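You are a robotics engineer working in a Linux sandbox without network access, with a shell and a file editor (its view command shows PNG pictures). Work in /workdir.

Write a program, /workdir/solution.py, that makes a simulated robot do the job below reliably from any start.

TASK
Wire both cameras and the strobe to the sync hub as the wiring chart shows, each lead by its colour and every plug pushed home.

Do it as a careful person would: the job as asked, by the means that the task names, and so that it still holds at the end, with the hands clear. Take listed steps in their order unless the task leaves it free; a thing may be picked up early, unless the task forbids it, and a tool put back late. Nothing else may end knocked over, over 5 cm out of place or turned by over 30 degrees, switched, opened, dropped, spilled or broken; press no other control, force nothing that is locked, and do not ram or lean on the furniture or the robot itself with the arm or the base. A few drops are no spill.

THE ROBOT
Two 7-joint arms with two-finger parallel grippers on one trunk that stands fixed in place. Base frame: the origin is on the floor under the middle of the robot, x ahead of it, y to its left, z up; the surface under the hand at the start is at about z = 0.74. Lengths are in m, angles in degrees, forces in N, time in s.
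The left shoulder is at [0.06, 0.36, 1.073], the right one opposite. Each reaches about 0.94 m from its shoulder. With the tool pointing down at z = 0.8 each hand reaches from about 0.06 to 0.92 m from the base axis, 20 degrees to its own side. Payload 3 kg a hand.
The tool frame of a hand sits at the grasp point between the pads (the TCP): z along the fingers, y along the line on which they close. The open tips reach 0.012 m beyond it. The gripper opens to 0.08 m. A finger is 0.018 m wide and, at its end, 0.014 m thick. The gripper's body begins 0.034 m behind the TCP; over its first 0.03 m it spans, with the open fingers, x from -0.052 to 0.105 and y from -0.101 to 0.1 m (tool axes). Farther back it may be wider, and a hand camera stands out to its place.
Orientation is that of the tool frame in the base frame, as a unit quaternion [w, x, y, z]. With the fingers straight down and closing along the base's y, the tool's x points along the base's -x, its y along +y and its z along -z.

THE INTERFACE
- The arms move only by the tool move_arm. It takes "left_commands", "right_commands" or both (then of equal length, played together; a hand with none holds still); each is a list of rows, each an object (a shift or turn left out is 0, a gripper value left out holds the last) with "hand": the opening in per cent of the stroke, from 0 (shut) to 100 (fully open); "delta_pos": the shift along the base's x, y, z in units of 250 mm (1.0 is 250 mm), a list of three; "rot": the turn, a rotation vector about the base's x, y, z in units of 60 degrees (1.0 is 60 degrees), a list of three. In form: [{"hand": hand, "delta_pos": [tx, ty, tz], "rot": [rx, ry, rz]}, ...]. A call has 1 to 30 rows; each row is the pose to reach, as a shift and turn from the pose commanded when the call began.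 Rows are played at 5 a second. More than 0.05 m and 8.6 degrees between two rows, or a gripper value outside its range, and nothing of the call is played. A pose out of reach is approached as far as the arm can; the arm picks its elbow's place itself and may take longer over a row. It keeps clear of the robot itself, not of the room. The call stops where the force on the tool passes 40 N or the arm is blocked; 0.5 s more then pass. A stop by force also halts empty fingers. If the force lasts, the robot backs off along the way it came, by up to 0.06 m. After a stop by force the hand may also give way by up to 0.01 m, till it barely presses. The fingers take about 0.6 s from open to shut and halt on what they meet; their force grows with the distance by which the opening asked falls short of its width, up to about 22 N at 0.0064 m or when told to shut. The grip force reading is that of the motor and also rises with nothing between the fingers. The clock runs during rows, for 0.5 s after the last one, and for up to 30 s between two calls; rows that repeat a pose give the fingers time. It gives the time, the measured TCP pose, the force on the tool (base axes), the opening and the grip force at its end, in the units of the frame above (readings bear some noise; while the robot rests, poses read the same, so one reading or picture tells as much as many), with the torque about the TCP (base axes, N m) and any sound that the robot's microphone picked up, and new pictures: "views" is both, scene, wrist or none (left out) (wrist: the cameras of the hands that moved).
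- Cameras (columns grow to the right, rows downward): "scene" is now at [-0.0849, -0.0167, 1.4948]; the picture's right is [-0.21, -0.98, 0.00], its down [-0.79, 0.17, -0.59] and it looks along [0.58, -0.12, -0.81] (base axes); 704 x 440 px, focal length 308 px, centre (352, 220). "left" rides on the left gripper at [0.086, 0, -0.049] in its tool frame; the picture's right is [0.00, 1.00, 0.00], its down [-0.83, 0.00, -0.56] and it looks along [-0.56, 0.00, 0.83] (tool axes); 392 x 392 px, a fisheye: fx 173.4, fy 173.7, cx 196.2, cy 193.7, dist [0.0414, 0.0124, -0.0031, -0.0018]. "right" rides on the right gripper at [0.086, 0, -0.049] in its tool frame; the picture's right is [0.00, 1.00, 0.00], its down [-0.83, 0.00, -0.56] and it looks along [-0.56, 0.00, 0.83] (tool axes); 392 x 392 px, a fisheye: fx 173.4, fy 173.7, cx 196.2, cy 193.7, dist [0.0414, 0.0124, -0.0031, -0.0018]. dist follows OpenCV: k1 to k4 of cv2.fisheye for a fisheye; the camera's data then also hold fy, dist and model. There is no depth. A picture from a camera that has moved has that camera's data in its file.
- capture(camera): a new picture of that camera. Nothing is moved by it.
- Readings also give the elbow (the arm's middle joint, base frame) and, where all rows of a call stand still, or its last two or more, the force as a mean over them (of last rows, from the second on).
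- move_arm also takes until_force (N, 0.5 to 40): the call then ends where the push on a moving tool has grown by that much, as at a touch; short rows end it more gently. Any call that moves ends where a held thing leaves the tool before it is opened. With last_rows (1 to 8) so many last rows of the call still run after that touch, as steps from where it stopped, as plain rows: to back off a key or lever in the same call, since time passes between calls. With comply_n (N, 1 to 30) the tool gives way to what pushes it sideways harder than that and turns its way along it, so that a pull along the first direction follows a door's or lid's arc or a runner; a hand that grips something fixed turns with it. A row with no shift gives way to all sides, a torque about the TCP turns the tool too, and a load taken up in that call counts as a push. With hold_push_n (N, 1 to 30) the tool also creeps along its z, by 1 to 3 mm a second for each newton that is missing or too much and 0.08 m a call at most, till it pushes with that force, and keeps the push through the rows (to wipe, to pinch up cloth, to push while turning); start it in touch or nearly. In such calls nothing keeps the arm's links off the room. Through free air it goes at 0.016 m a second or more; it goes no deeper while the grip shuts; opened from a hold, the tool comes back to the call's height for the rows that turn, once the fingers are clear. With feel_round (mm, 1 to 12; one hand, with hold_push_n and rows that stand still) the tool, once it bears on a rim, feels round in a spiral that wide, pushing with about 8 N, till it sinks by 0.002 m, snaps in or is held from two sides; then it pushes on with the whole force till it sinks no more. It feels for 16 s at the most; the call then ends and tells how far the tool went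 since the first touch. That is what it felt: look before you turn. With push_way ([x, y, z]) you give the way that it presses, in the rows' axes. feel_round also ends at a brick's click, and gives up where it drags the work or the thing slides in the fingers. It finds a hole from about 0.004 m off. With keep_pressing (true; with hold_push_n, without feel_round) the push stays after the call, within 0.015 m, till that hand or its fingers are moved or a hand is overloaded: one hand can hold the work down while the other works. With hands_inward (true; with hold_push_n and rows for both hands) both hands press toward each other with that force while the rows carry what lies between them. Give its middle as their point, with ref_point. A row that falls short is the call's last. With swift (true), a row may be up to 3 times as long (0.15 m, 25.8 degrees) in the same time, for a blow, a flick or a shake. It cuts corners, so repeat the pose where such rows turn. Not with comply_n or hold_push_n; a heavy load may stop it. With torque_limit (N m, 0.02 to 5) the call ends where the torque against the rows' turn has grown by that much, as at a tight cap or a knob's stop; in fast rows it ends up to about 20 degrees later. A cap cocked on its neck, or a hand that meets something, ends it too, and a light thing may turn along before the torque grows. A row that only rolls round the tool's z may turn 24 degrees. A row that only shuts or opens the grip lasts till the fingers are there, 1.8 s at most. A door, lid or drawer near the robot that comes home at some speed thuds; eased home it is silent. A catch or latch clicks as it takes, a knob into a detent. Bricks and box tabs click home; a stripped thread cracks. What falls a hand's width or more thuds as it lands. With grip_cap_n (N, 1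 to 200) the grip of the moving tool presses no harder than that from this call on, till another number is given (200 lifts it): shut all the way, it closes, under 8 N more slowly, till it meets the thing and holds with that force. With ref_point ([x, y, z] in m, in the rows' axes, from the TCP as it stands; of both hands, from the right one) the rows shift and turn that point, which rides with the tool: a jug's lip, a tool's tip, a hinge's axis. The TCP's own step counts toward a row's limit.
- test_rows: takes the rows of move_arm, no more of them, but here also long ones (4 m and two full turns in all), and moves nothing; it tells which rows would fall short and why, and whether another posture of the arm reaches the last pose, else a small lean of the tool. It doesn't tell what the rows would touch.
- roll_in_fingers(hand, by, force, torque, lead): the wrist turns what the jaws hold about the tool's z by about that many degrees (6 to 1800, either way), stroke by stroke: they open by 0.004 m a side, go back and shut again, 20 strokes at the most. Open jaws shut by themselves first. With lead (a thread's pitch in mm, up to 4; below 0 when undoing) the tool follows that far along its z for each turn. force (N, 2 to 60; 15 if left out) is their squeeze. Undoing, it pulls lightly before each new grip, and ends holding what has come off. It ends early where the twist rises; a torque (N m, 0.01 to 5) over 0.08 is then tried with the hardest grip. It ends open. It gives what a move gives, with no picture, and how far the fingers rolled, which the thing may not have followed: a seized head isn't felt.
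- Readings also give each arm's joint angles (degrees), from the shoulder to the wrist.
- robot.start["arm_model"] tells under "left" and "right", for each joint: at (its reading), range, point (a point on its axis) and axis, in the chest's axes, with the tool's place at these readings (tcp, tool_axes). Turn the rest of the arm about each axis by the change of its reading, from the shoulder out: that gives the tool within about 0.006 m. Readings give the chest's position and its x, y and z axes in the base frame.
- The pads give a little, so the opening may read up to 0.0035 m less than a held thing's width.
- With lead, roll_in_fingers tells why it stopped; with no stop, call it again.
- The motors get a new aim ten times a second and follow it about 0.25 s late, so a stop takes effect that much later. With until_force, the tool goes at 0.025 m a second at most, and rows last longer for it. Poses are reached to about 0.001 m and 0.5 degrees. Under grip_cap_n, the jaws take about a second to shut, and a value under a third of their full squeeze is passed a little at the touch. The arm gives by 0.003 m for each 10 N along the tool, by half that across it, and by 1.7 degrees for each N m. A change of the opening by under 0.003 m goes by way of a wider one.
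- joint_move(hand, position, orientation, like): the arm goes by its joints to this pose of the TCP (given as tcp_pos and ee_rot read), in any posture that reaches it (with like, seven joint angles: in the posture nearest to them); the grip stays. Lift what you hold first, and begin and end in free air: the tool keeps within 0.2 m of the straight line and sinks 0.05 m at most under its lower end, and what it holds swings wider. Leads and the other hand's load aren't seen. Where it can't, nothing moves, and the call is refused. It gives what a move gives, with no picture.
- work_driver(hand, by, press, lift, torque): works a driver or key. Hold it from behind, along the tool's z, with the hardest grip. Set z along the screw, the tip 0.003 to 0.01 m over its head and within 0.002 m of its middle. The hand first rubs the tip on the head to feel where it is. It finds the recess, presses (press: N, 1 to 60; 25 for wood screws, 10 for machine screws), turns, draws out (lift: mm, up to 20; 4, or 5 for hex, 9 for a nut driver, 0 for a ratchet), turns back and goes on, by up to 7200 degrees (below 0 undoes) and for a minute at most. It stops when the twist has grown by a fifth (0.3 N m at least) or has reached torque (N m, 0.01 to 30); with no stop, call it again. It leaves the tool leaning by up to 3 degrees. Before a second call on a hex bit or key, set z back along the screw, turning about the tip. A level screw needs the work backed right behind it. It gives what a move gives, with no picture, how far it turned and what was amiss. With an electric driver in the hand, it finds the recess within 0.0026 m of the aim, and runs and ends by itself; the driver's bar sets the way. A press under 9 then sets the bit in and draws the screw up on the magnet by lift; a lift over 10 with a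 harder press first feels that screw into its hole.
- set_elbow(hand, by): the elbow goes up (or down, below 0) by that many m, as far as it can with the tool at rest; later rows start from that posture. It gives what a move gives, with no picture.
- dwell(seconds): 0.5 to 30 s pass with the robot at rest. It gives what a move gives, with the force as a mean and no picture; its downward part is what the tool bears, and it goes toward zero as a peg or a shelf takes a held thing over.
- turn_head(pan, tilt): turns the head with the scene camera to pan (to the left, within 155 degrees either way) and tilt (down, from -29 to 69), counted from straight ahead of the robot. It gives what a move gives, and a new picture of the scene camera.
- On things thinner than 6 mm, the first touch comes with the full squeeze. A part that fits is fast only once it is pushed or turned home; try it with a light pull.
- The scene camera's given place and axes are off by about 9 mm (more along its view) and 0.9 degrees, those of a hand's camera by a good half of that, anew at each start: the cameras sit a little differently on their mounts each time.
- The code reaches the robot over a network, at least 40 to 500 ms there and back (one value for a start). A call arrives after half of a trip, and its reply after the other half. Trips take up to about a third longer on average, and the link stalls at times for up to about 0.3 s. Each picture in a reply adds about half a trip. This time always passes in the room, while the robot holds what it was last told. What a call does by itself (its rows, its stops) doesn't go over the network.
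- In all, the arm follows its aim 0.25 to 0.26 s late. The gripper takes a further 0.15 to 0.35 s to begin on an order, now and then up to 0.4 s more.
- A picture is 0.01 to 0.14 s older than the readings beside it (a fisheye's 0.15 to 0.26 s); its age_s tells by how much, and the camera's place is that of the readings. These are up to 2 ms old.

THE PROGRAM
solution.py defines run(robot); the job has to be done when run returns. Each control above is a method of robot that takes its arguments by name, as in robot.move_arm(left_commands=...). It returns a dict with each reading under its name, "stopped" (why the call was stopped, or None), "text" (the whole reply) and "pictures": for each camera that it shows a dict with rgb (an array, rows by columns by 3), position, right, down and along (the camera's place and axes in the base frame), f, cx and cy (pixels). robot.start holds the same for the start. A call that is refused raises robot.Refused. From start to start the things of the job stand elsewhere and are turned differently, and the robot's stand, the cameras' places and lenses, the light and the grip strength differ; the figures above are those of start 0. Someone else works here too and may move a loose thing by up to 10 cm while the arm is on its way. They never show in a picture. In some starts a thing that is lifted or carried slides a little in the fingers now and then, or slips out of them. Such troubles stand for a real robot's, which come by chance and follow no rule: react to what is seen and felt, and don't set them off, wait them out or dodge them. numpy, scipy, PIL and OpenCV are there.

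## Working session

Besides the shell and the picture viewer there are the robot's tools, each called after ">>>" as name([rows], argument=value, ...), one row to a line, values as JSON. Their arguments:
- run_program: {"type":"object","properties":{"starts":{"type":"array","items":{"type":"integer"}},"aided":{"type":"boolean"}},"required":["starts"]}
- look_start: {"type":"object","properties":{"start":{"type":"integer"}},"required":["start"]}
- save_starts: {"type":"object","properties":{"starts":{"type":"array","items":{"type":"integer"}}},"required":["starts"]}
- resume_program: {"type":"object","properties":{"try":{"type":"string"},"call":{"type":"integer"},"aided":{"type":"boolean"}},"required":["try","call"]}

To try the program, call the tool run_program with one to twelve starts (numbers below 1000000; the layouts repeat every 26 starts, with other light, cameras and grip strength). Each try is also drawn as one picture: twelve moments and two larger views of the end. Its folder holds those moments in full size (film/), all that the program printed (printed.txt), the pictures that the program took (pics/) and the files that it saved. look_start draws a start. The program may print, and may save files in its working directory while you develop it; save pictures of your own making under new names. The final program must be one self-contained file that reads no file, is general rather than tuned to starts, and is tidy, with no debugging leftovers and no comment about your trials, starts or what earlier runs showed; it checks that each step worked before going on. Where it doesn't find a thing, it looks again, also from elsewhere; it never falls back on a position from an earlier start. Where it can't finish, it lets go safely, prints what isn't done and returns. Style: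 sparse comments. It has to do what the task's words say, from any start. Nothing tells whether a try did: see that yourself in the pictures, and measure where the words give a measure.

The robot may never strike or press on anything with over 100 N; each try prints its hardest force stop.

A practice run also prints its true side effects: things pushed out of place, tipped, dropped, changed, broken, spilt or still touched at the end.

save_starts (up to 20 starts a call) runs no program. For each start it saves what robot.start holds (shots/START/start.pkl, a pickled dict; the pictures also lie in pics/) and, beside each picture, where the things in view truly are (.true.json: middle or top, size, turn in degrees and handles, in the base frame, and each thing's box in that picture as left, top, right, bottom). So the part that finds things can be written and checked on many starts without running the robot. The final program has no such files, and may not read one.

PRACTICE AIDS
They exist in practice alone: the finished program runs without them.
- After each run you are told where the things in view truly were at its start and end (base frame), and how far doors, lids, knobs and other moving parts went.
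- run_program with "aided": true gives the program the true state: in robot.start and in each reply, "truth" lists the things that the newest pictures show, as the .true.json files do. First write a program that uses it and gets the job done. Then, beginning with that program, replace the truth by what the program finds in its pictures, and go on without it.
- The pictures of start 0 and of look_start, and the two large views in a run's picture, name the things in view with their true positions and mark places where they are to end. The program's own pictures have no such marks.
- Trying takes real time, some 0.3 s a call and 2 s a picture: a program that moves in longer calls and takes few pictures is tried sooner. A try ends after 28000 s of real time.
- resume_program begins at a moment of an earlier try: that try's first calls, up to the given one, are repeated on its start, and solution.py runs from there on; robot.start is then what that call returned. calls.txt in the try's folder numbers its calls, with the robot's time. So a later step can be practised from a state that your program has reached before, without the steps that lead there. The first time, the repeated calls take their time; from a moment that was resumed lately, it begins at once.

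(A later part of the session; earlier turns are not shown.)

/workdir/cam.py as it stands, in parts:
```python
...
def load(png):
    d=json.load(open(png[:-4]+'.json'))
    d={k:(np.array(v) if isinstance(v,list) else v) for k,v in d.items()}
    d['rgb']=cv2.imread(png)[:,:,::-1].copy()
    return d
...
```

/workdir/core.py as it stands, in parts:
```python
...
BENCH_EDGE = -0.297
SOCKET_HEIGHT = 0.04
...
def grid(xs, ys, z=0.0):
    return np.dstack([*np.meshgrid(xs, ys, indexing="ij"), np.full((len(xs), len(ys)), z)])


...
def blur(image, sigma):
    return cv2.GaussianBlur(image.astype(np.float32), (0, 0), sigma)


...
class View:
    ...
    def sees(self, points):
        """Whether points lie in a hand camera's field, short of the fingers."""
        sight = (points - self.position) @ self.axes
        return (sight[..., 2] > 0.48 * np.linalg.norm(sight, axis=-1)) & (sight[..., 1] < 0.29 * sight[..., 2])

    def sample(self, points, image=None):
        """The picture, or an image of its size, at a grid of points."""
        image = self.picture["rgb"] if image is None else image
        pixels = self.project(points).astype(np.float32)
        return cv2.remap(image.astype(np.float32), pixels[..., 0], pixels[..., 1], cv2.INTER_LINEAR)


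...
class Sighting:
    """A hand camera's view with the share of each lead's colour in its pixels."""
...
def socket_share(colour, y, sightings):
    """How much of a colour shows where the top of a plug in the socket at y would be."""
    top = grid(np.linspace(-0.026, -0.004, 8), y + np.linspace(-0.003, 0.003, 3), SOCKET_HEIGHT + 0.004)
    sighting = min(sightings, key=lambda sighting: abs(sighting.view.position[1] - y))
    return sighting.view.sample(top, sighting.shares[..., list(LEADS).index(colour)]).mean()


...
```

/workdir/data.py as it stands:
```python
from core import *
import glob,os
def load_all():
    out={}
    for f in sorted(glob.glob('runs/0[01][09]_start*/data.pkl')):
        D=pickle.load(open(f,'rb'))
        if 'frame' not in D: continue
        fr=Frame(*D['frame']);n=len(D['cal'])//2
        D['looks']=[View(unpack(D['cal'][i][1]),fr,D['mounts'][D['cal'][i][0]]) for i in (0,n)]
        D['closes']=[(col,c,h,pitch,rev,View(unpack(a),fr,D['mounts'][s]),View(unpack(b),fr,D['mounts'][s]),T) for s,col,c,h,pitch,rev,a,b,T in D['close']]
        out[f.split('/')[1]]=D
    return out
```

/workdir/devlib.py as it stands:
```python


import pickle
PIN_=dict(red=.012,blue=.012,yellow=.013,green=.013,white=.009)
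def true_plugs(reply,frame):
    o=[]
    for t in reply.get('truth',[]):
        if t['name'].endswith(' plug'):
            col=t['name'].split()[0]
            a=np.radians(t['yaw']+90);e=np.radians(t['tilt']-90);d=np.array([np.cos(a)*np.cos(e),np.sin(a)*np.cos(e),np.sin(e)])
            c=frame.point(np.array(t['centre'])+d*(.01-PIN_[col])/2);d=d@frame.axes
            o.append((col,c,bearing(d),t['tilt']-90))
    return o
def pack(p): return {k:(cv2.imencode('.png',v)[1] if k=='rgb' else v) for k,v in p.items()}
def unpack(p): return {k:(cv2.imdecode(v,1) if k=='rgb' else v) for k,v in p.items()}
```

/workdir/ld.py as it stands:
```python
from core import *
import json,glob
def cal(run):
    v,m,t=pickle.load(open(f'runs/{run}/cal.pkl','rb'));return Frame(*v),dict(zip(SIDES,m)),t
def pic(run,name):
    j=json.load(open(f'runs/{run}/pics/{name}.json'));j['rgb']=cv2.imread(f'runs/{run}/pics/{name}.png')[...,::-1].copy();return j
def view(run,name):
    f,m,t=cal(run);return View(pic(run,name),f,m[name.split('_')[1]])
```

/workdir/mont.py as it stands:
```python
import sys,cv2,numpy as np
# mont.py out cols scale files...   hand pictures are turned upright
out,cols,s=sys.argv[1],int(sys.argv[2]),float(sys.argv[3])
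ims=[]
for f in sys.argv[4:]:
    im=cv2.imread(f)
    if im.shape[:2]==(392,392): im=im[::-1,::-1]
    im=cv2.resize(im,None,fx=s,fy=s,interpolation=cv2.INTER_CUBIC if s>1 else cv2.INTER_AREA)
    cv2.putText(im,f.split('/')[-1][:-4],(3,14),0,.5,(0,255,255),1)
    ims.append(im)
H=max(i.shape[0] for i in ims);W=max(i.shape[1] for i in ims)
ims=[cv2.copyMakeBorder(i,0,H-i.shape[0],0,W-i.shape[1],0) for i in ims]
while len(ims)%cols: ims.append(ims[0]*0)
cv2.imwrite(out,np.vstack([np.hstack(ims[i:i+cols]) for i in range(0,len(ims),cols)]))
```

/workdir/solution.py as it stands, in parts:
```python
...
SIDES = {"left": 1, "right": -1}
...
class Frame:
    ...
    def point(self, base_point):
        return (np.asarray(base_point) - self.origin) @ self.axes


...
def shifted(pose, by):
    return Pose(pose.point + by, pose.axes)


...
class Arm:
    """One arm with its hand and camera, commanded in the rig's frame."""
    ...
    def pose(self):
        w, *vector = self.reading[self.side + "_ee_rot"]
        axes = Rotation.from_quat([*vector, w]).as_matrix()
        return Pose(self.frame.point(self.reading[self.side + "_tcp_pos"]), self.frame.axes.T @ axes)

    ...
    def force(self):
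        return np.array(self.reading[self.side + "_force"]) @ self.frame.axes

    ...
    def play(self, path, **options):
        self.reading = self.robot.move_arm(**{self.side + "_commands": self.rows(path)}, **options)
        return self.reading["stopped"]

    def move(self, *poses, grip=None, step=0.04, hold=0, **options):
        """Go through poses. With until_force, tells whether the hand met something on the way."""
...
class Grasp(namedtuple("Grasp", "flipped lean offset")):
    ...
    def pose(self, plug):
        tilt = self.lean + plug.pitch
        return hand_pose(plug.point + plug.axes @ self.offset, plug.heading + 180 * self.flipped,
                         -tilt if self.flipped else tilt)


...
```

>>> resume_program(try="011_start23", call=54, aided=true)

```text
start 23: the program ran to its end; ended at 118 s after 2 calls; force stops 1, the hardest at 40 N; side effects: sync white lead a is still touched; sync yellow lead is still touched; picture: runs/012_start23/film.png
truly, at the start (base frame, m): red lead middle [0.39, 0.11, 0.743]; red plug middle [0.405, 0.283, 0.747], turned -5.0 degrees; red plug middle [0.375, -0.063, 0.747], turned 175.0 degrees; green lead middle [0.407, -0.085, 0.743]; green plug middle [0.432, 0.118, 0.746], turned -7.0 degrees; green plug middle [0.383, -0.287, 0.746], turned 173.0 degrees; white lead middle [0.474, -0.036, 0.743]; white plug middle [0.474, 0.151, 0.746], turned 0.0 degrees; white plug middle [0.471, -0.223, 0.746], turned 180.0 degrees; blue lead middle [0.521, -0.131, 0.743]; blue plug middle [0.511, 0.072, 0.747], turned 3.0 degrees; blue plug middle [0.531, -0.334, 0.747], turned -177.0 degrees; yellow lead middle [0.561, 0.049, 0.743]; yellow plug middle [0.538, 0.222, 0.746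], turned 8.0 degrees; yellow plug middle [0.586, -0.123, 0.746], turned -172.0 degrees; lens middle [0.515, 0.455, 0.759], turned 90.0 degrees
truly, at the end (base frame, m): red lead middle [0.39, 0.11, 0.743]; red plug middle [0.405, 0.283, 0.747], turned -5.0 degrees; red plug middle [0.375, -0.063, 0.747], turned 175.0 degrees; green lead middle [0.401, -0.086, 0.743]; green plug middle [0.431, 0.116, 0.746], turned -9.0 degrees; green plug middle [0.382, -0.289, 0.746], turned 174.0 degrees; white lead middle [0.473, -0.036, 0.743]; white plug middle [0.474, 0.151, 0.746], turned -1.0 degrees; white plug middle [0.472, -0.223, 0.747], turned 179.0 degrees; blue lead middle [0.512, -0.131, 0.743]; blue plug middle [0.485, 0.07, 0.747], turned 4.0 degrees; blue plug middle [0.531, -0.334, 0.747], turned -177.0 degrees; yellow lead middle [0.446, 0.022, 0.748]; yellow plug middle [0.495, 0.188, 0.756], turned -19.0 degrees; yellow plug middle [0.435, -0.148, 0.746], turned -171.0 degrees; lens middle [0.515, 0.455, 0.759], turned 90.0 degrees
he last pose from here)', 'truth': [{'name': 'red lead', 'centre': [0.39, 0.11, 0.743], 'corners': [[0.377, -0.039, 0.747], [0.377, -0.039, 0.747], [0.403, 0.259, 0.747], [0.403, 0.259, 0.747]], 'top_z': 0.747}, {'name': 'red plug', 'centre': [0.405, 0.283, 0.747], 'size': [0.016, 0.014, 0.051], 'yaw': -5.0, 'tilt': 90, 'foot_top_z': [0.74, 0.754]}, {'name': 'red plug', 'centre': [0.375, -0.063, 0.747], 'size': [0.016, 0.014, 0.051], 'yaw': 175.0, 'tilt': 90, 'foot_top_z': [0.74, 0.754]}, {'name': 'green lead', 'centre': [0.401, -0.086, 0.743], 'corners': [[0.384, -0.265, 0.746], [0.384, -0.265, 0.746], [0.427, 0.092, 0.746], [0.427, 0.092, 0.746]], 'top_z': 0.746}, {'name': 'green plug', 'centre': [0.431, 0.116, 0.746], 'size':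 [0.012, 0.012, 0.052], 'yaw': -9.0, 'tilt': 90, 'foot_top_z': [0.74, 0.752]}, {'name': 'green plug', 'centre': [0.382, -0.289, 0.746], 'size': [0.012, 0.012, 0.052], 'yaw': 174.0, 'tilt': 90, 'foot_top_z': [0.74, 0.752]}, {'name': 'white lead', 'centre': [0.473, -0.036, 0.743], 'corners': [[0.474, 0.129, 0.746], [0.472, -0.201, 0.746], [0.472, -0.201, 0.746], [0.474, 0.129, 0.746]], 'top_z': 0.746}, {'name': 'white plug', 'centre': [0.474, 0.151, 0.746], 'size': [0.013, 0.013, 0.048], 'yaw': -1.0, 'tilt': 90, 'foot_top_z': [0.739, 0.754]}, {'name': 'white plug', 'centre': [0.472, -0.223, 0.747], 'size': [0.013, 0.013, 0.048], 'yaw': 179.0, 'tilt': 90, 'foot_top_z': [0.739, 0.754]}, {'name': 'blue lead', 'centre': [0.512, -0.131, 0.743], 'corners': [[0.487, 0.047, 0.747], [0.53, -0.311, 0.747], [0.53, -0.311, 0.747], [0.487, 0.047, 0.747]], 'top_z': 0.747}, {'name': 'blue plug', 'centre': [0.485, 0.07, 0.747], 'size': [0.016, 0.014, 0.051], 'yaw': 4.0, 'tilt': 90, 'foot_top_z': [0.74, 0.754]}, {'name': 'blue plug', 'centre': [0.531, -0.334, 0.747], 'size': [0.016, 0.014, 0.051], 'yaw': -177.0, 'tilt': 90, 'foot_top_z': [0.74, 0.754]}, {'name': 'yellow lead', 'centre': [0.446, 0.022, 0.748], 'corners': [[0.432, -0.125, 0.746], [0.432, -0.125, 0.746], [0.487, 0.166, 0.758], [0.487, 0.166, 0.758]], 'top_z': 0.758}, {'name': 'yellow plug', 'centre': [0.495, 0.188, 0.756], 'size': [0.012, 0.012, 0.052], 'yaw': -19.0, 'tilt': 85, 'foot_top_z': [0.747, 0.765]}, {'name': 'yellow plug', 'centre': [0.435, -0.148, 0.746], 'size': [0.012, 0.012, 0.052], 'yaw': -171.0, 'tilt': 90, 'foot_top_z': [0.739, 0.753]}, {'name': 'lens', 'centre': [0.515, 0.455, 0.759], 'size': [0.032, 0.032, 0.039], 'yaw': 90.0, 'tilt': 0, 'foot_top_z': [0.74, 0.779]}]}
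```

```bash
cd /workdir && cut -c1-1100 runs/012_start23/printed.txt | sed "s/'truth'.*//"; python mont.py v/a.png 2 1 $(ls runs/012_start23/film/* | tail -4); ls runs/012_start23/film/
```

```text
clock: 117.4
left_tcp_pos: [0.3599, 0.5403, 1.0699]
left_ee_rot: [-0.001, 0.001, 1.0, 0.0]
left_force: [0.0, 0.5, 0.1]
left_torque: [0.02, -0.02, -0.03]
left_opening: 0.0249
left_finger_force: 0.1
left_joint angles: [-30.7, -35.7, -0.3, 152.7, -0.2, 63.1, -30.9]
left_elbow: [-0.0418, 0.301, 1.3763]
right_tcp_pos: [0.479, 0.1476, 0.7651]
right_ee_rot: [-0.002, -0.569, 0.823, 0.001]
right_force: [0.1, -0.3, 1.1]
right_torque: [0.01, 0.0, 0.01]
right_opening: 0.0026
right_finger_force: 31.1
right_joint angles: [48.1, 45.0, 2.5, 99.7, -2.9, 35.5, -17.1]
right_elbow: [0.2443, -0.1506, 1.2346]
right joints allow a turn about the tool's z of: [170.0, -220.0]
chest position: [0.0001, 0.0, 1.0731]
chest axes: [[1.0, 0.0, 0.0], [0.0, 1.0, 0.0], [0.0, 0.0, 1.0]]
head pan, tilt: [0.0, 49.9]
stops so far: 1, the hardest at 40 N
stopped in row 8 (right hand): the force on the tool passed its limit at 40 N (the readings are from after the stop); the commanded pose is now the measured one
['stopped', 'text', 'clock', 'left_tcp_pos', 'left_ee_rot', 'left_force', 'left_torque', 'left_opening', 'left_finger_force', 'left_joint angles', 'left_elbow', 'right_tcp_pos', 'right_ee_rot', 'right_force', 'right_torque', 'right_opening', 'right_finger_force', 'right_joint angles', 'right_elbow', "right joints allow a turn about the tool's z of", 'chest position', 'chest axes', 'head pan, tilt', 'stops so far', 'stopped in row 8 (right hand)', 
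{'stopped': None, 'text': 'every row is in reach', 'every row is in reach': '', 
{'stopped': None, 'text': 'right hand would fall short: row 4, 5, 6, 7, 8 (row 4: the arm is stretched; short by 0.079 m and 0.0 degrees; no clear posture reaches the last pose from here)', 'right hand would fall short': 'row 4, 5, 6, 7, 8 (row 4: the arm is stretched; short by 0.079 m and 0.0 degrees; no clear posture reaches the last pose from here)', 
00_0s.png
01_12s.png
02_18s.png
03_31s.png
04_42s.png
05_49s.png
06_70s.png
07_76s.png
08_89s.png
09_104s.png
10_109s.png
11_118s.png
```

View /workdir/runs/012_start23/film.png

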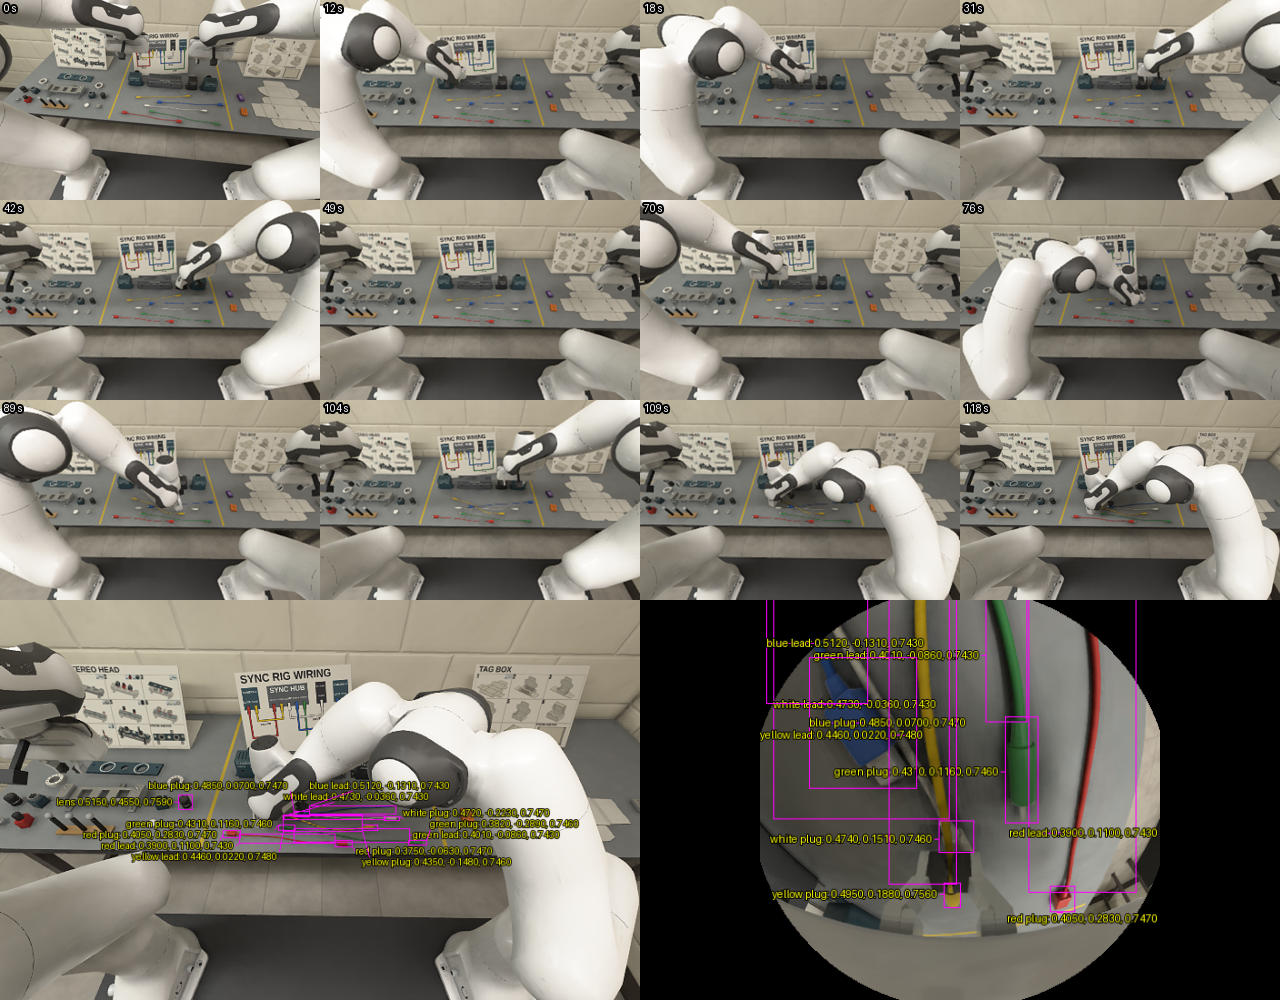

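```bash
cd /workdir && cat > exp4.py <<'E'


def run(robot):
    np.set_printoptions(precision=4,suppress=True,linewidth=150)
    a=min([Arm(robot,s) for s in SIDES],key=lambda a:a.pose.point[2]);a.grip=0
    p=a.pose
    def rep(tag):
        r=robot.capture(camera=a.side);T=true_plugs(r,a.frame);t=min(T,key=lambda t:np.linalg.norm(t[1]-a.pose.point))
        print(tag,(1000*(a.pose.point-p.point)).round(1),a.force.round(1),t[0],t[1],round(t[2]),round(t[3]),[l for l in a.reading['text'].split('\n') if 'heard' in l or 'stopped' in l and 0])
    rep('start')
    for k in range(7):
        a.play([shifted(a.pose,-.0015*X)]*3);rep(k)
    for k in range(3):
        a.move(shifted(a.pose,.02*X),step=.003,until_force=8+6*k);rep('push')
E
cat src/*.py devlib.py exp4.py > solution.py
```

```text
(no output)
```

>>> resume_program(try="011_start21", call=116, aided=true)

```text
start 21: the program ran to its end; ended at 264 s after 21 calls; force stops 0; side effects: sync green lead a is still touched; picture: runs/013_start21/film.png
truly, at the start (base frame, m): red lead middle [0.415, 0.136, 0.743]; red plug middle [0.425, 0.309, 0.747], turned -8.0 degrees; red plug middle [0.41, -0.037, 0.747], turned 175.0 degrees; green lead middle [0.455, 0.182, 0.743]; green plug middle [0.442, 0.382, 0.746], turned 15.0 degrees; green plug middle [0.447, -0.021, 0.746], turned -179.0 degrees; white lead middle [0.482, 0.094, 0.743]; white plug middle [0.492, 0.281, 0.746], turned -3.0 degrees; white plug middle [0.47, -0.092, 0.746], turned 177.0 degrees; blue lead middle [0.558, 0.038, 0.743]; blue plug middle [0.53, 0.24, 0.747], turned 8.0 degrees; blue plug middle [0.586, -0.163, 0.747], turned -172.0 degrees; yellow lead middle [0.564, 0.187, 0.743]; yellow plug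 middle [0.543, 0.359, 0.746], turned 7.0 degrees; yellow plug middle [0.586, 0.014, 0.746], turned -173.0 degrees; lens middle [0.515, 0.555, 0.759], turned 90.0 degrees
truly, at the end (base frame, m): red lead middle [0.411, 0.136, 0.743]; red plug middle [0.425, 0.309, 0.747], turned -7.0 degrees; red plug middle [0.408, -0.037, 0.747], turned -178.0 degrees; green lead middle [0.474, 0.013, 0.754]; green plug middle [0.633, 0.058, 0.78], turned -89.0 degrees; green plug middle [0.442, -0.148, 0.746], turned -170.0 degrees; white lead middle [0.476, 0.094, 0.743]; white plug middle [0.481, 0.281, 0.747], turned -9.0 degrees; white plug middle [0.469, -0.092, 0.747], turned 174.0 degrees; blue lead middle [0.512, -0.015, 0.754]; blue plug middle [0.483, 0.178, 0.749], turned -8.0 degrees; blue plug middle [0.633, -0.145, 0.78], turned -90.0 degrees; yellow lead middle [0.476, 0.154, 0.747]; yellow plug middle [0.512, 0.318, 0.746], turned 156.0 degrees; yellow plug middle [0.51, -0.012, 0.746], turned 22.0 degrees; wiring chart middle [0.846, 0.153, 0.873], turned -86.0 degrees
truly, parts that move: tag box left front ear turns from 90 (shut) to 0 (open) degrees: -0 at the start, -0 to -0 on the way, -0 at the end
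start [0. 0. 0.] [-0.5 -0.8  0.1] green [0.6315 0.058  0.04  ] 1 -1 ['heard: snap']
0 [0. 0. 0.] [ 1.8 -0.8  0. ] green [0.6315 0.058  0.04  ] 1 -1 []
1 [0. 0. 0.] [ 4.4 -2.4 -1.6] green [0.6315 0.058  0.04  ] 1 -1 []
2 [-0.8  0.2 -0.2] [ 9.2 -3.2 -2.8] green [0.6305 0.058  0.04  ] 1 -1 []
3 [-2.4  0.  -0.1] [ 8.2 -3.  -3.1] green [0.6285 0.058  0.04  ] 1 -1 []
4 [-3.6  0.1 -0.1] [ 9.3 -2.8 -2.3] green [0.6275 0.058  0.04  ] 1 -1 []
5 [-7.6  0.   0. ] [ 2.8 -2.6 -1.2] green [0.6235 0.058  0.041 ] 1 -1 []
6 [-8.7  0.1  0.2] [ 4.  -1.5 -1.1] green [0.6225 0.058  0.041 ] 1 -1 []
push [-4.4  0.1  0. ] [ 4.2 -0.8 -1.8] green [0.6275 0.058  0.04  ] 1 -1 []
push [ 0.   0.1 -0.1] [-0.4  0.2 -1.1] green [0.6315 0.058  0.04  ] 1 -1 []
push [ 0.1  0.  -0.1] [ 0.5  0.1 -1.4] green [0.6315 0.058  0.04  ] 1 -1 []
```

>>> resume_program(try="011_start21", call=151, aided=true)

```text
start 21: the program ran to its end; ended at 335 s after 21 calls; force stops 0; side effects: sync white lead b is still touched; picture: runs/014_start21/film.png
truly, at the start (base frame, m): red lead middle [0.415, 0.136, 0.743]; red plug middle [0.425, 0.309, 0.747], turned -8.0 degrees; red plug middle [0.41, -0.037, 0.747], turned 175.0 degrees; green lead middle [0.455, 0.182, 0.743]; green plug middle [0.442, 0.382, 0.746], turned 15.0 degrees; green plug middle [0.447, -0.021, 0.746], turned -179.0 degrees; white lead middle [0.482, 0.094, 0.743]; white plug middle [0.492, 0.281, 0.746], turned -3.0 degrees; white plug middle [0.47, -0.092, 0.746], turned 177.0 degrees; blue lead middle [0.558, 0.038, 0.743]; blue plug middle [0.53, 0.24, 0.747], turned 8.0 degrees; blue plug middle [0.586, -0.163, 0.747], turned -172.0 degrees; yellow lead middle [0.564, 0.187, 0.743]; yellow plug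 middle [0.543, 0.359, 0.746], turned 7.0 degrees; yellow plug middle [0.586, 0.014, 0.746], turned -173.0 degrees; lens middle [0.515, 0.555, 0.759], turned 90.0 degrees
truly, at the end (base frame, m): red lead middle [0.411, 0.136, 0.743]; red plug middle [0.425, 0.309, 0.747], turned -7.0 degrees; red plug middle [0.408, -0.037, 0.747], turned -178.0 degrees; green lead middle [0.474, 0.013, 0.753]; green plug middle [0.633, 0.058, 0.78], turned -90.0 degrees; green plug middle [0.441, -0.148, 0.746], turned -170.0 degrees; white lead middle [0.513, 0.064, 0.755]; white plug middle [0.476, 0.24, 0.747], turned -2.0 degrees; white plug middle [0.631, -0.047, 0.78], turned -90.0 degrees; blue lead middle [0.513, -0.028, 0.752]; blue plug middle [0.494, 0.164, 0.747], turned -2.0 degrees; blue plug middle [0.633, -0.145, 0.78], turned -90.0 degrees; yellow lead middle [0.492, 0.148, 0.745]; yellow plug middle [0.512, 0.318, 0.746], turned 162.0 degrees; yellow plug middle [0.513, -0.024, 0.746], turned 11.0 degrees; wiring chart middle [0.846, 0.153, 0.873], turned -86.0 degrees
truly, parts that move: tag box left front ear turns from 90 (shut) to 0 (open) degrees: -0 at the start, -0 to -0 on the way, -0 at the end
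start [0. 0. 0.] [-2.4 -0.4  0.1] white [ 0.6315 -0.047   0.04  ] 0 -1 ['heard: snap']
0 [ 0.   0.  -0.1] [ 2.9 -0.3 -1. ] white [ 0.6315 -0.047   0.04  ] 0 -1 []
1 [-0.1  0.  -0.1] [ 7.8  0.9 -2. ] white [ 0.6315 -0.047   0.04  ] 0 -1 []
2 [-1.2  0.   0.1] [ 9.5  1.2 -3.6] white [ 0.6305 -0.047   0.04  ] 0 -1 []
3 [-2.9 -0.1  0. ] [ 9.   1.5 -2.8] white [ 0.6285 -0.047   0.04  ] 0 -1 []
4 [-6.5  0.1  0.1] [ 3.1  0.5 -0.5] white [ 0.6245 -0.047   0.04  ] 0 -1 []
5 [-9.2  0.1  0.4] [-0.4  0.2 -0.1] white [ 0.6225 -0.047   0.04  ] 0 -1 ['heard: pop']
6 [-10.3   0.    0. ] [0.  0.5 0.2] white [ 0.6215 -0.047   0.04  ] 0 -1 []
push [-4.5  0.   0.1] [ 3.   0.8 -1.5] white [ 0.6265 -0.047   0.04  ] 0 -1 []
push [0.  0.1 0.1] [-0.6 -0.4 -0.4] white [ 0.6315 -0.047   0.04  ] 0 -1 ['heard: snap']
push [ 0.2  0.  -0.2] [ 0.4 -0.3 -1.1] white [ 0.6315 -0.047   0.04  ] 0 0 []
```

>>> resume_program(try="011_start21", call=96, aided=true)

```text
start 21: the program ran to its end; ended at 217 s after 21 calls; force stops 0; side effects: sync blue lead b is still touched; picture: runs/015_start21/film.png
truly, at the start (base frame, m): red lead middle [0.415, 0.136, 0.743]; red plug middle [0.425, 0.309, 0.747], turned -8.0 degrees; red plug middle [0.41, -0.037, 0.747], turned 175.0 degrees; green lead middle [0.455, 0.182, 0.743]; green plug middle [0.442, 0.382, 0.746], turned 15.0 degrees; green plug middle [0.447, -0.021, 0.746], turned -179.0 degrees; white lead middle [0.482, 0.094, 0.743]; white plug middle [0.492, 0.281, 0.746], turned -3.0 degrees; white plug middle [0.47, -0.092, 0.746], turned 177.0 degrees; blue lead middle [0.558, 0.038, 0.743]; blue plug middle [0.53, 0.24, 0.747], turned 8.0 degrees; blue plug middle [0.586, -0.163, 0.747], turned -172.0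 degrees; yellow lead middle [0.564, 0.187, 0.743]; yellow plug middle [0.543, 0.359, 0.746], turned 7.0 degrees; yellow plug middle [0.586, 0.014, 0.746], turned -173.0 degrees; lens middle [0.515, 0.555, 0.759], turned 90.0 degrees
truly, at the end (base frame, m): red lead middle [0.415, 0.136, 0.743]; red plug middle [0.425, 0.309, 0.747], turned -8.0 degrees; red plug middle [0.41, -0.037, 0.747], turned 175.0 degrees; green lead middle [0.455, 0.182, 0.743]; green plug middle [0.443, 0.382, 0.746], turned 15.0 degrees; green plug middle [0.448, -0.021, 0.746], turned -179.0 degrees; white lead middle [0.476, 0.094, 0.743]; white plug middle [0.482, 0.281, 0.747], turned -9.0 degrees; white plug middle [0.469, -0.092, 0.747], turned 174.0 degrees; blue lead middle [0.513, -0.015, 0.755]; blue plug middle [0.483, 0.178, 0.749], turned -8.0 degrees; blue plug middle [0.633, -0.145, 0.781], turned -90.0 degrees; yellow lead middle [0.476, 0.154, 0.748]; yellow plug middle [0.512, 0.318, 0.746], turned 156.0 degrees; yellow plug middle [0.51, -0.012, 0.746], turned 22.0 degrees; logger battery middle [0.605, -0.38, 0.748], turned 7.0 degrees
truly, parts that move: tag box left front ear turns from 90 (shut) to 0 (open) degrees: -0 at the start, -0 to -0 on the way, -0 at the end
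start [0. 0. 0.] [-1.1  0.8 -0.5] blue [ 0.632 -0.145  0.04 ] 0 -1 ['heard: snap']
0 [ 0.   0.1 -0.1] [ 2.6 -0.3 -1.8] blue [ 0.632 -0.145  0.04 ] 0 -1 []
1 [-0.2  0.2 -0.1] [ 8.  -3.2 -2.2] blue [ 0.631 -0.145  0.04 ] 0 -1 []
2 [-1.1  0.7 -0.3] [ 9.  -3.8 -2.1] blue [ 0.631 -0.144  0.04 ] 0 -1 []
3 [-2.5  0.6 -0.3] [ 9.9 -2.3 -1.7] blue [ 0.629 -0.144  0.04 ] 0 -1 []
4 [-6.1  0.3 -0.2] [ 3.6  0.4 -0.2] blue [ 0.625 -0.145  0.04 ] 0 -1 []
5 [-8.2  0.5  0.1] [ 3.  -2.  -1.3] blue [ 0.623 -0.144  0.04 ] 0 -1 []
6 [-10.5   0.4   0.1] [ 0.6 -0.2  0.1] blue [ 0.621 -0.144  0.04 ] 0 -1 ['heard: pop']
push [-4.7  0.1  0. ] [ 3.  -1.4 -1.2] blue [ 0.627 -0.145  0.04 ] 0 -1 []
push [-1.8  0.2  0. ] [ 6.1 -2.4 -3.1] blue [ 0.63  -0.145  0.04 ] 0 -1 []
push [-0.1  0.   0.1] [0.3 0.5 0.1] blue [ 0.632 -0.145  0.041] 0 -1 ['heard: snap']
```

```bash
cd /workdir && cat > t9.py <<'E'
from ld import *
import sys
run=sys.argv[1]
f,m,t=cal(run)
for fn in sorted(glob.glob(f'runs/{run}/pics/*_[lr]*.png'))[12:]:
    name=fn.split('/')[-1][:-4];v=view(run,name)
    if abs(v.position[2]-.245)>.01 or v.position[0]>-.15: continue
    y=0 if 'left' in name else -.195
    s=Sighting(v,t)
    rgb=blur(v.picture['rgb'],.5);bench = grid(np.arange(BENCH_EDGE + 0.01, -0.02, 0.005), np.arange(-0.42, 0.32, 0.005))
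    near = v.sees(bench) & (np.linalg.norm(bench - v.position, axis=2) < 0.35);grey=np.median(v.sample(bench)[near],axis=0)
    light=(rgb/grey).mean(axis=2)
    prof=v.sample(grid(np.linspace(-0.026,-0.004,8),y+np.arange(-.018,.0181,.003),SOCKET_HEIGHT+.002),light).mean(axis=0)
    print(name,round(socket_share('white',y,[s]),2),prof.round(2))
E
python t9.py 011_start21 | cut -c1-120 | awk 'NR%3==0'
```

```text
055_left 0.0 [0.39 0.39 0.39 0.39 0.39 0.39 0.38 0.38 0.39 0.39 0.39 0.39 0.39]
069_right 0.0 [0.17 0.17 0.17 0.17 0.17 0.18 0.17 0.18 0.18 0.18 0.18 0.18 0.18]
100_left 0.0 [0.39 0.39 0.39 0.39 0.39 0.39 0.38 0.38 0.38 0.39 0.39 0.39 0.39]
125_right 0.0 [0.17 0.16 0.17 0.17 0.17 0.18 0.18 0.18 0.18 0.18 0.18 0.18 0.18]
164_left 0.0 [0.38 0.38 0.38 0.38 0.38 0.38 0.37 0.37 0.38 0.39 0.39 0.39 0.39]
187_right 0.06 [0.15 0.14 0.13 0.17 0.63 0.8  0.8  0.79 0.58 0.17 0.16 0.17 0.18]
219_left 0.0 [0.38 0.38 0.38 0.38 0.38 0.38 0.37 0.37 0.38 0.39 0.39 0.39 0.39]
239_right 0.0 [0.17 0.17 0.17 0.18 0.18 0.18 0.18 0.19 0.18 0.19 0.19 0.19 0.19]
277_left 0.0 [0.39 0.39 0.38 0.39 0.39 0.38 0.37 0.37 0.38 0.39 0.39 0.39 0.39]
300_right 0.0 [0.16 0.16 0.16 0.16 0.17 0.17 0.17 0.17 0.17 0.17 0.18 0.18 0.18]
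341_left 0.0 [0.38 0.38 0.39 0.38 0.38 0.38 0.37 0.37 0.38 0.39 0.39 0.39 0.39]
364_right 0.0 [0.17 0.17 0.17 0.18 0.18 0.19 0.18 0.19 0.19 0.19 0.19 0.19 0.19]
392_left 0.0 [0.38 0.39 0.38 0.38 0.38 0.38 0.37 0.37 0.38 0.38 0.38 0.38 0.38]
416_right 0.0 [0.16 0.16 0.17 0.17 0.17 0.18 0.18 0.18 0.18 0.18 0.18 0.18 0.18]
456_left 0.96 [0.36 0.35 0.34 0.48 0.88 1.04 0.98 0.85 0.69 0.43 0.28 0.29 0.31]
470_right 0.0 [0.17 0.17 0.17 0.17 0.18 0.18 0.18 0.18 0.18 0.19 0.18 0.18 0.19]
505_left 0.96 [0.36 0.35 0.34 0.51 0.92 1.06 0.98 0.84 0.66 0.4  0.27 0.29 0.3 ]
525_right 0.0 [0.17 0.17 0.18 0.18 0.18 0.19 0.19 0.19 0.19 0.19 0.19 0.19 0.19]
564_left 0.89 [0.35 0.34 0.34 0.52 0.94 1.07 0.97 0.8  0.6  0.37 0.27 0.28 0.3 ]
585_right 0.0 [0.16 0.16 0.16 0.17 0.17 0.18 0.17 0.18 0.17 0.18 0.18 0.18 0.18]
620_left 0.95 [0.35 0.34 0.34 0.49 0.9  1.04 0.98 0.86 0.69 0.42 0.27 0.28 0.3 ]
638_right 0.0 [0.16 0.16 0.16 0.17 0.17 0.17 0.17 0.17 0.17 0.17 0.18 0.18 0.18]
673_left 0.0 [0.38 0.38 0.38 0.38 0.38 0.38 0.37 0.36 0.37 0.37 0.38 0.38 0.37]
690_right 0.04 [0.14 0.13 0.13 0.19 0.63 0.77 0.77 0.79 0.59 0.16 0.16 0.17 0.17]
731_left 0.0 [0.31 0.32 0.33 0.35 0.35 0.36 0.35 0.35 0.36 0.36 0.36 0.37 0.36]
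757_right 0.05 [0.14 0.13 0.13 0.15 0.58 0.77 0.79 0.82 0.66 0.17 0.16 0.17 0.17]
789_left 0.0 [0.31 0.33 0.34 0.35 0.35 0.35 0.34 0.35 0.36 0.36 0.37 0.37 0.37]
810_right 0.0 [0.16 0.16 0.17 0.17 0.17 0.18 0.17 0.18 0.18 0.18 0.18 0.18 0.18]
836_left 0.0 [0.32 0.33 0.34 0.35 0.36 0.36 0.35 0.35 0.36 0.37 0.37 0.37 0.37]
858_right 0.0 [0.16 0.16 0.17 0.17 0.17 0.17 0.18 0.18 0.17 0.18 0.18 0.18 0.18]
```

```bash
cd /workdir && python -c "
from ld import *
print(cal('011_start21')[0].values, cal('011_start23')[0].values)
from data import load_all
for k,D in load_all().items(): print(k,D['frame'].round(4))
"; grep -h "truly\|hub" runs/011_start21/printed.txt | head -3; python - <<'E'
import json,glob
for s in (21,23,27,13,16,17,24,5,7):
    for f in sorted(glob.glob(f'/workdir/shots/{s}/pics/*scene*.true.json')):
        T=json.load(open(f));T=T if isinstance(T,list) else T.get('things',T)
        print(s,[(t['name'],t['centre']) for t in T if any(w in t['name'] for w in('hub','camera','strobe'))])
E
```

```text
[0.64489501 0.14939398 0.74093672 0.06219932] [ 0.64496163  0.04758661  0.7387881  -0.11272346]
009_start27 [ 0.6957 -0.0019  0.7398 -0.1243]
009_start28 [ 0.5956  0.0482  0.7394 -0.0747]
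010_start13 [ 0.6947 -0.001   0.7407  0.0641]
010_start16 [ 0.5954 -0.0021  0.7395 -0.0951]
010_start17 [ 0.5952  0.0476  0.7402 -0.1189]
010_start24 [ 0.5453 -0.0023  0.7391 -0.0637]
010_start5 [ 0.6946 -0.0011  0.7416  0.1478]
010_start7 [0.5445 0.0982 0.7395 0.0441]
21 []
23 []
27 []
13 []
16 []
17 []
24 []
5 []
7 []
```

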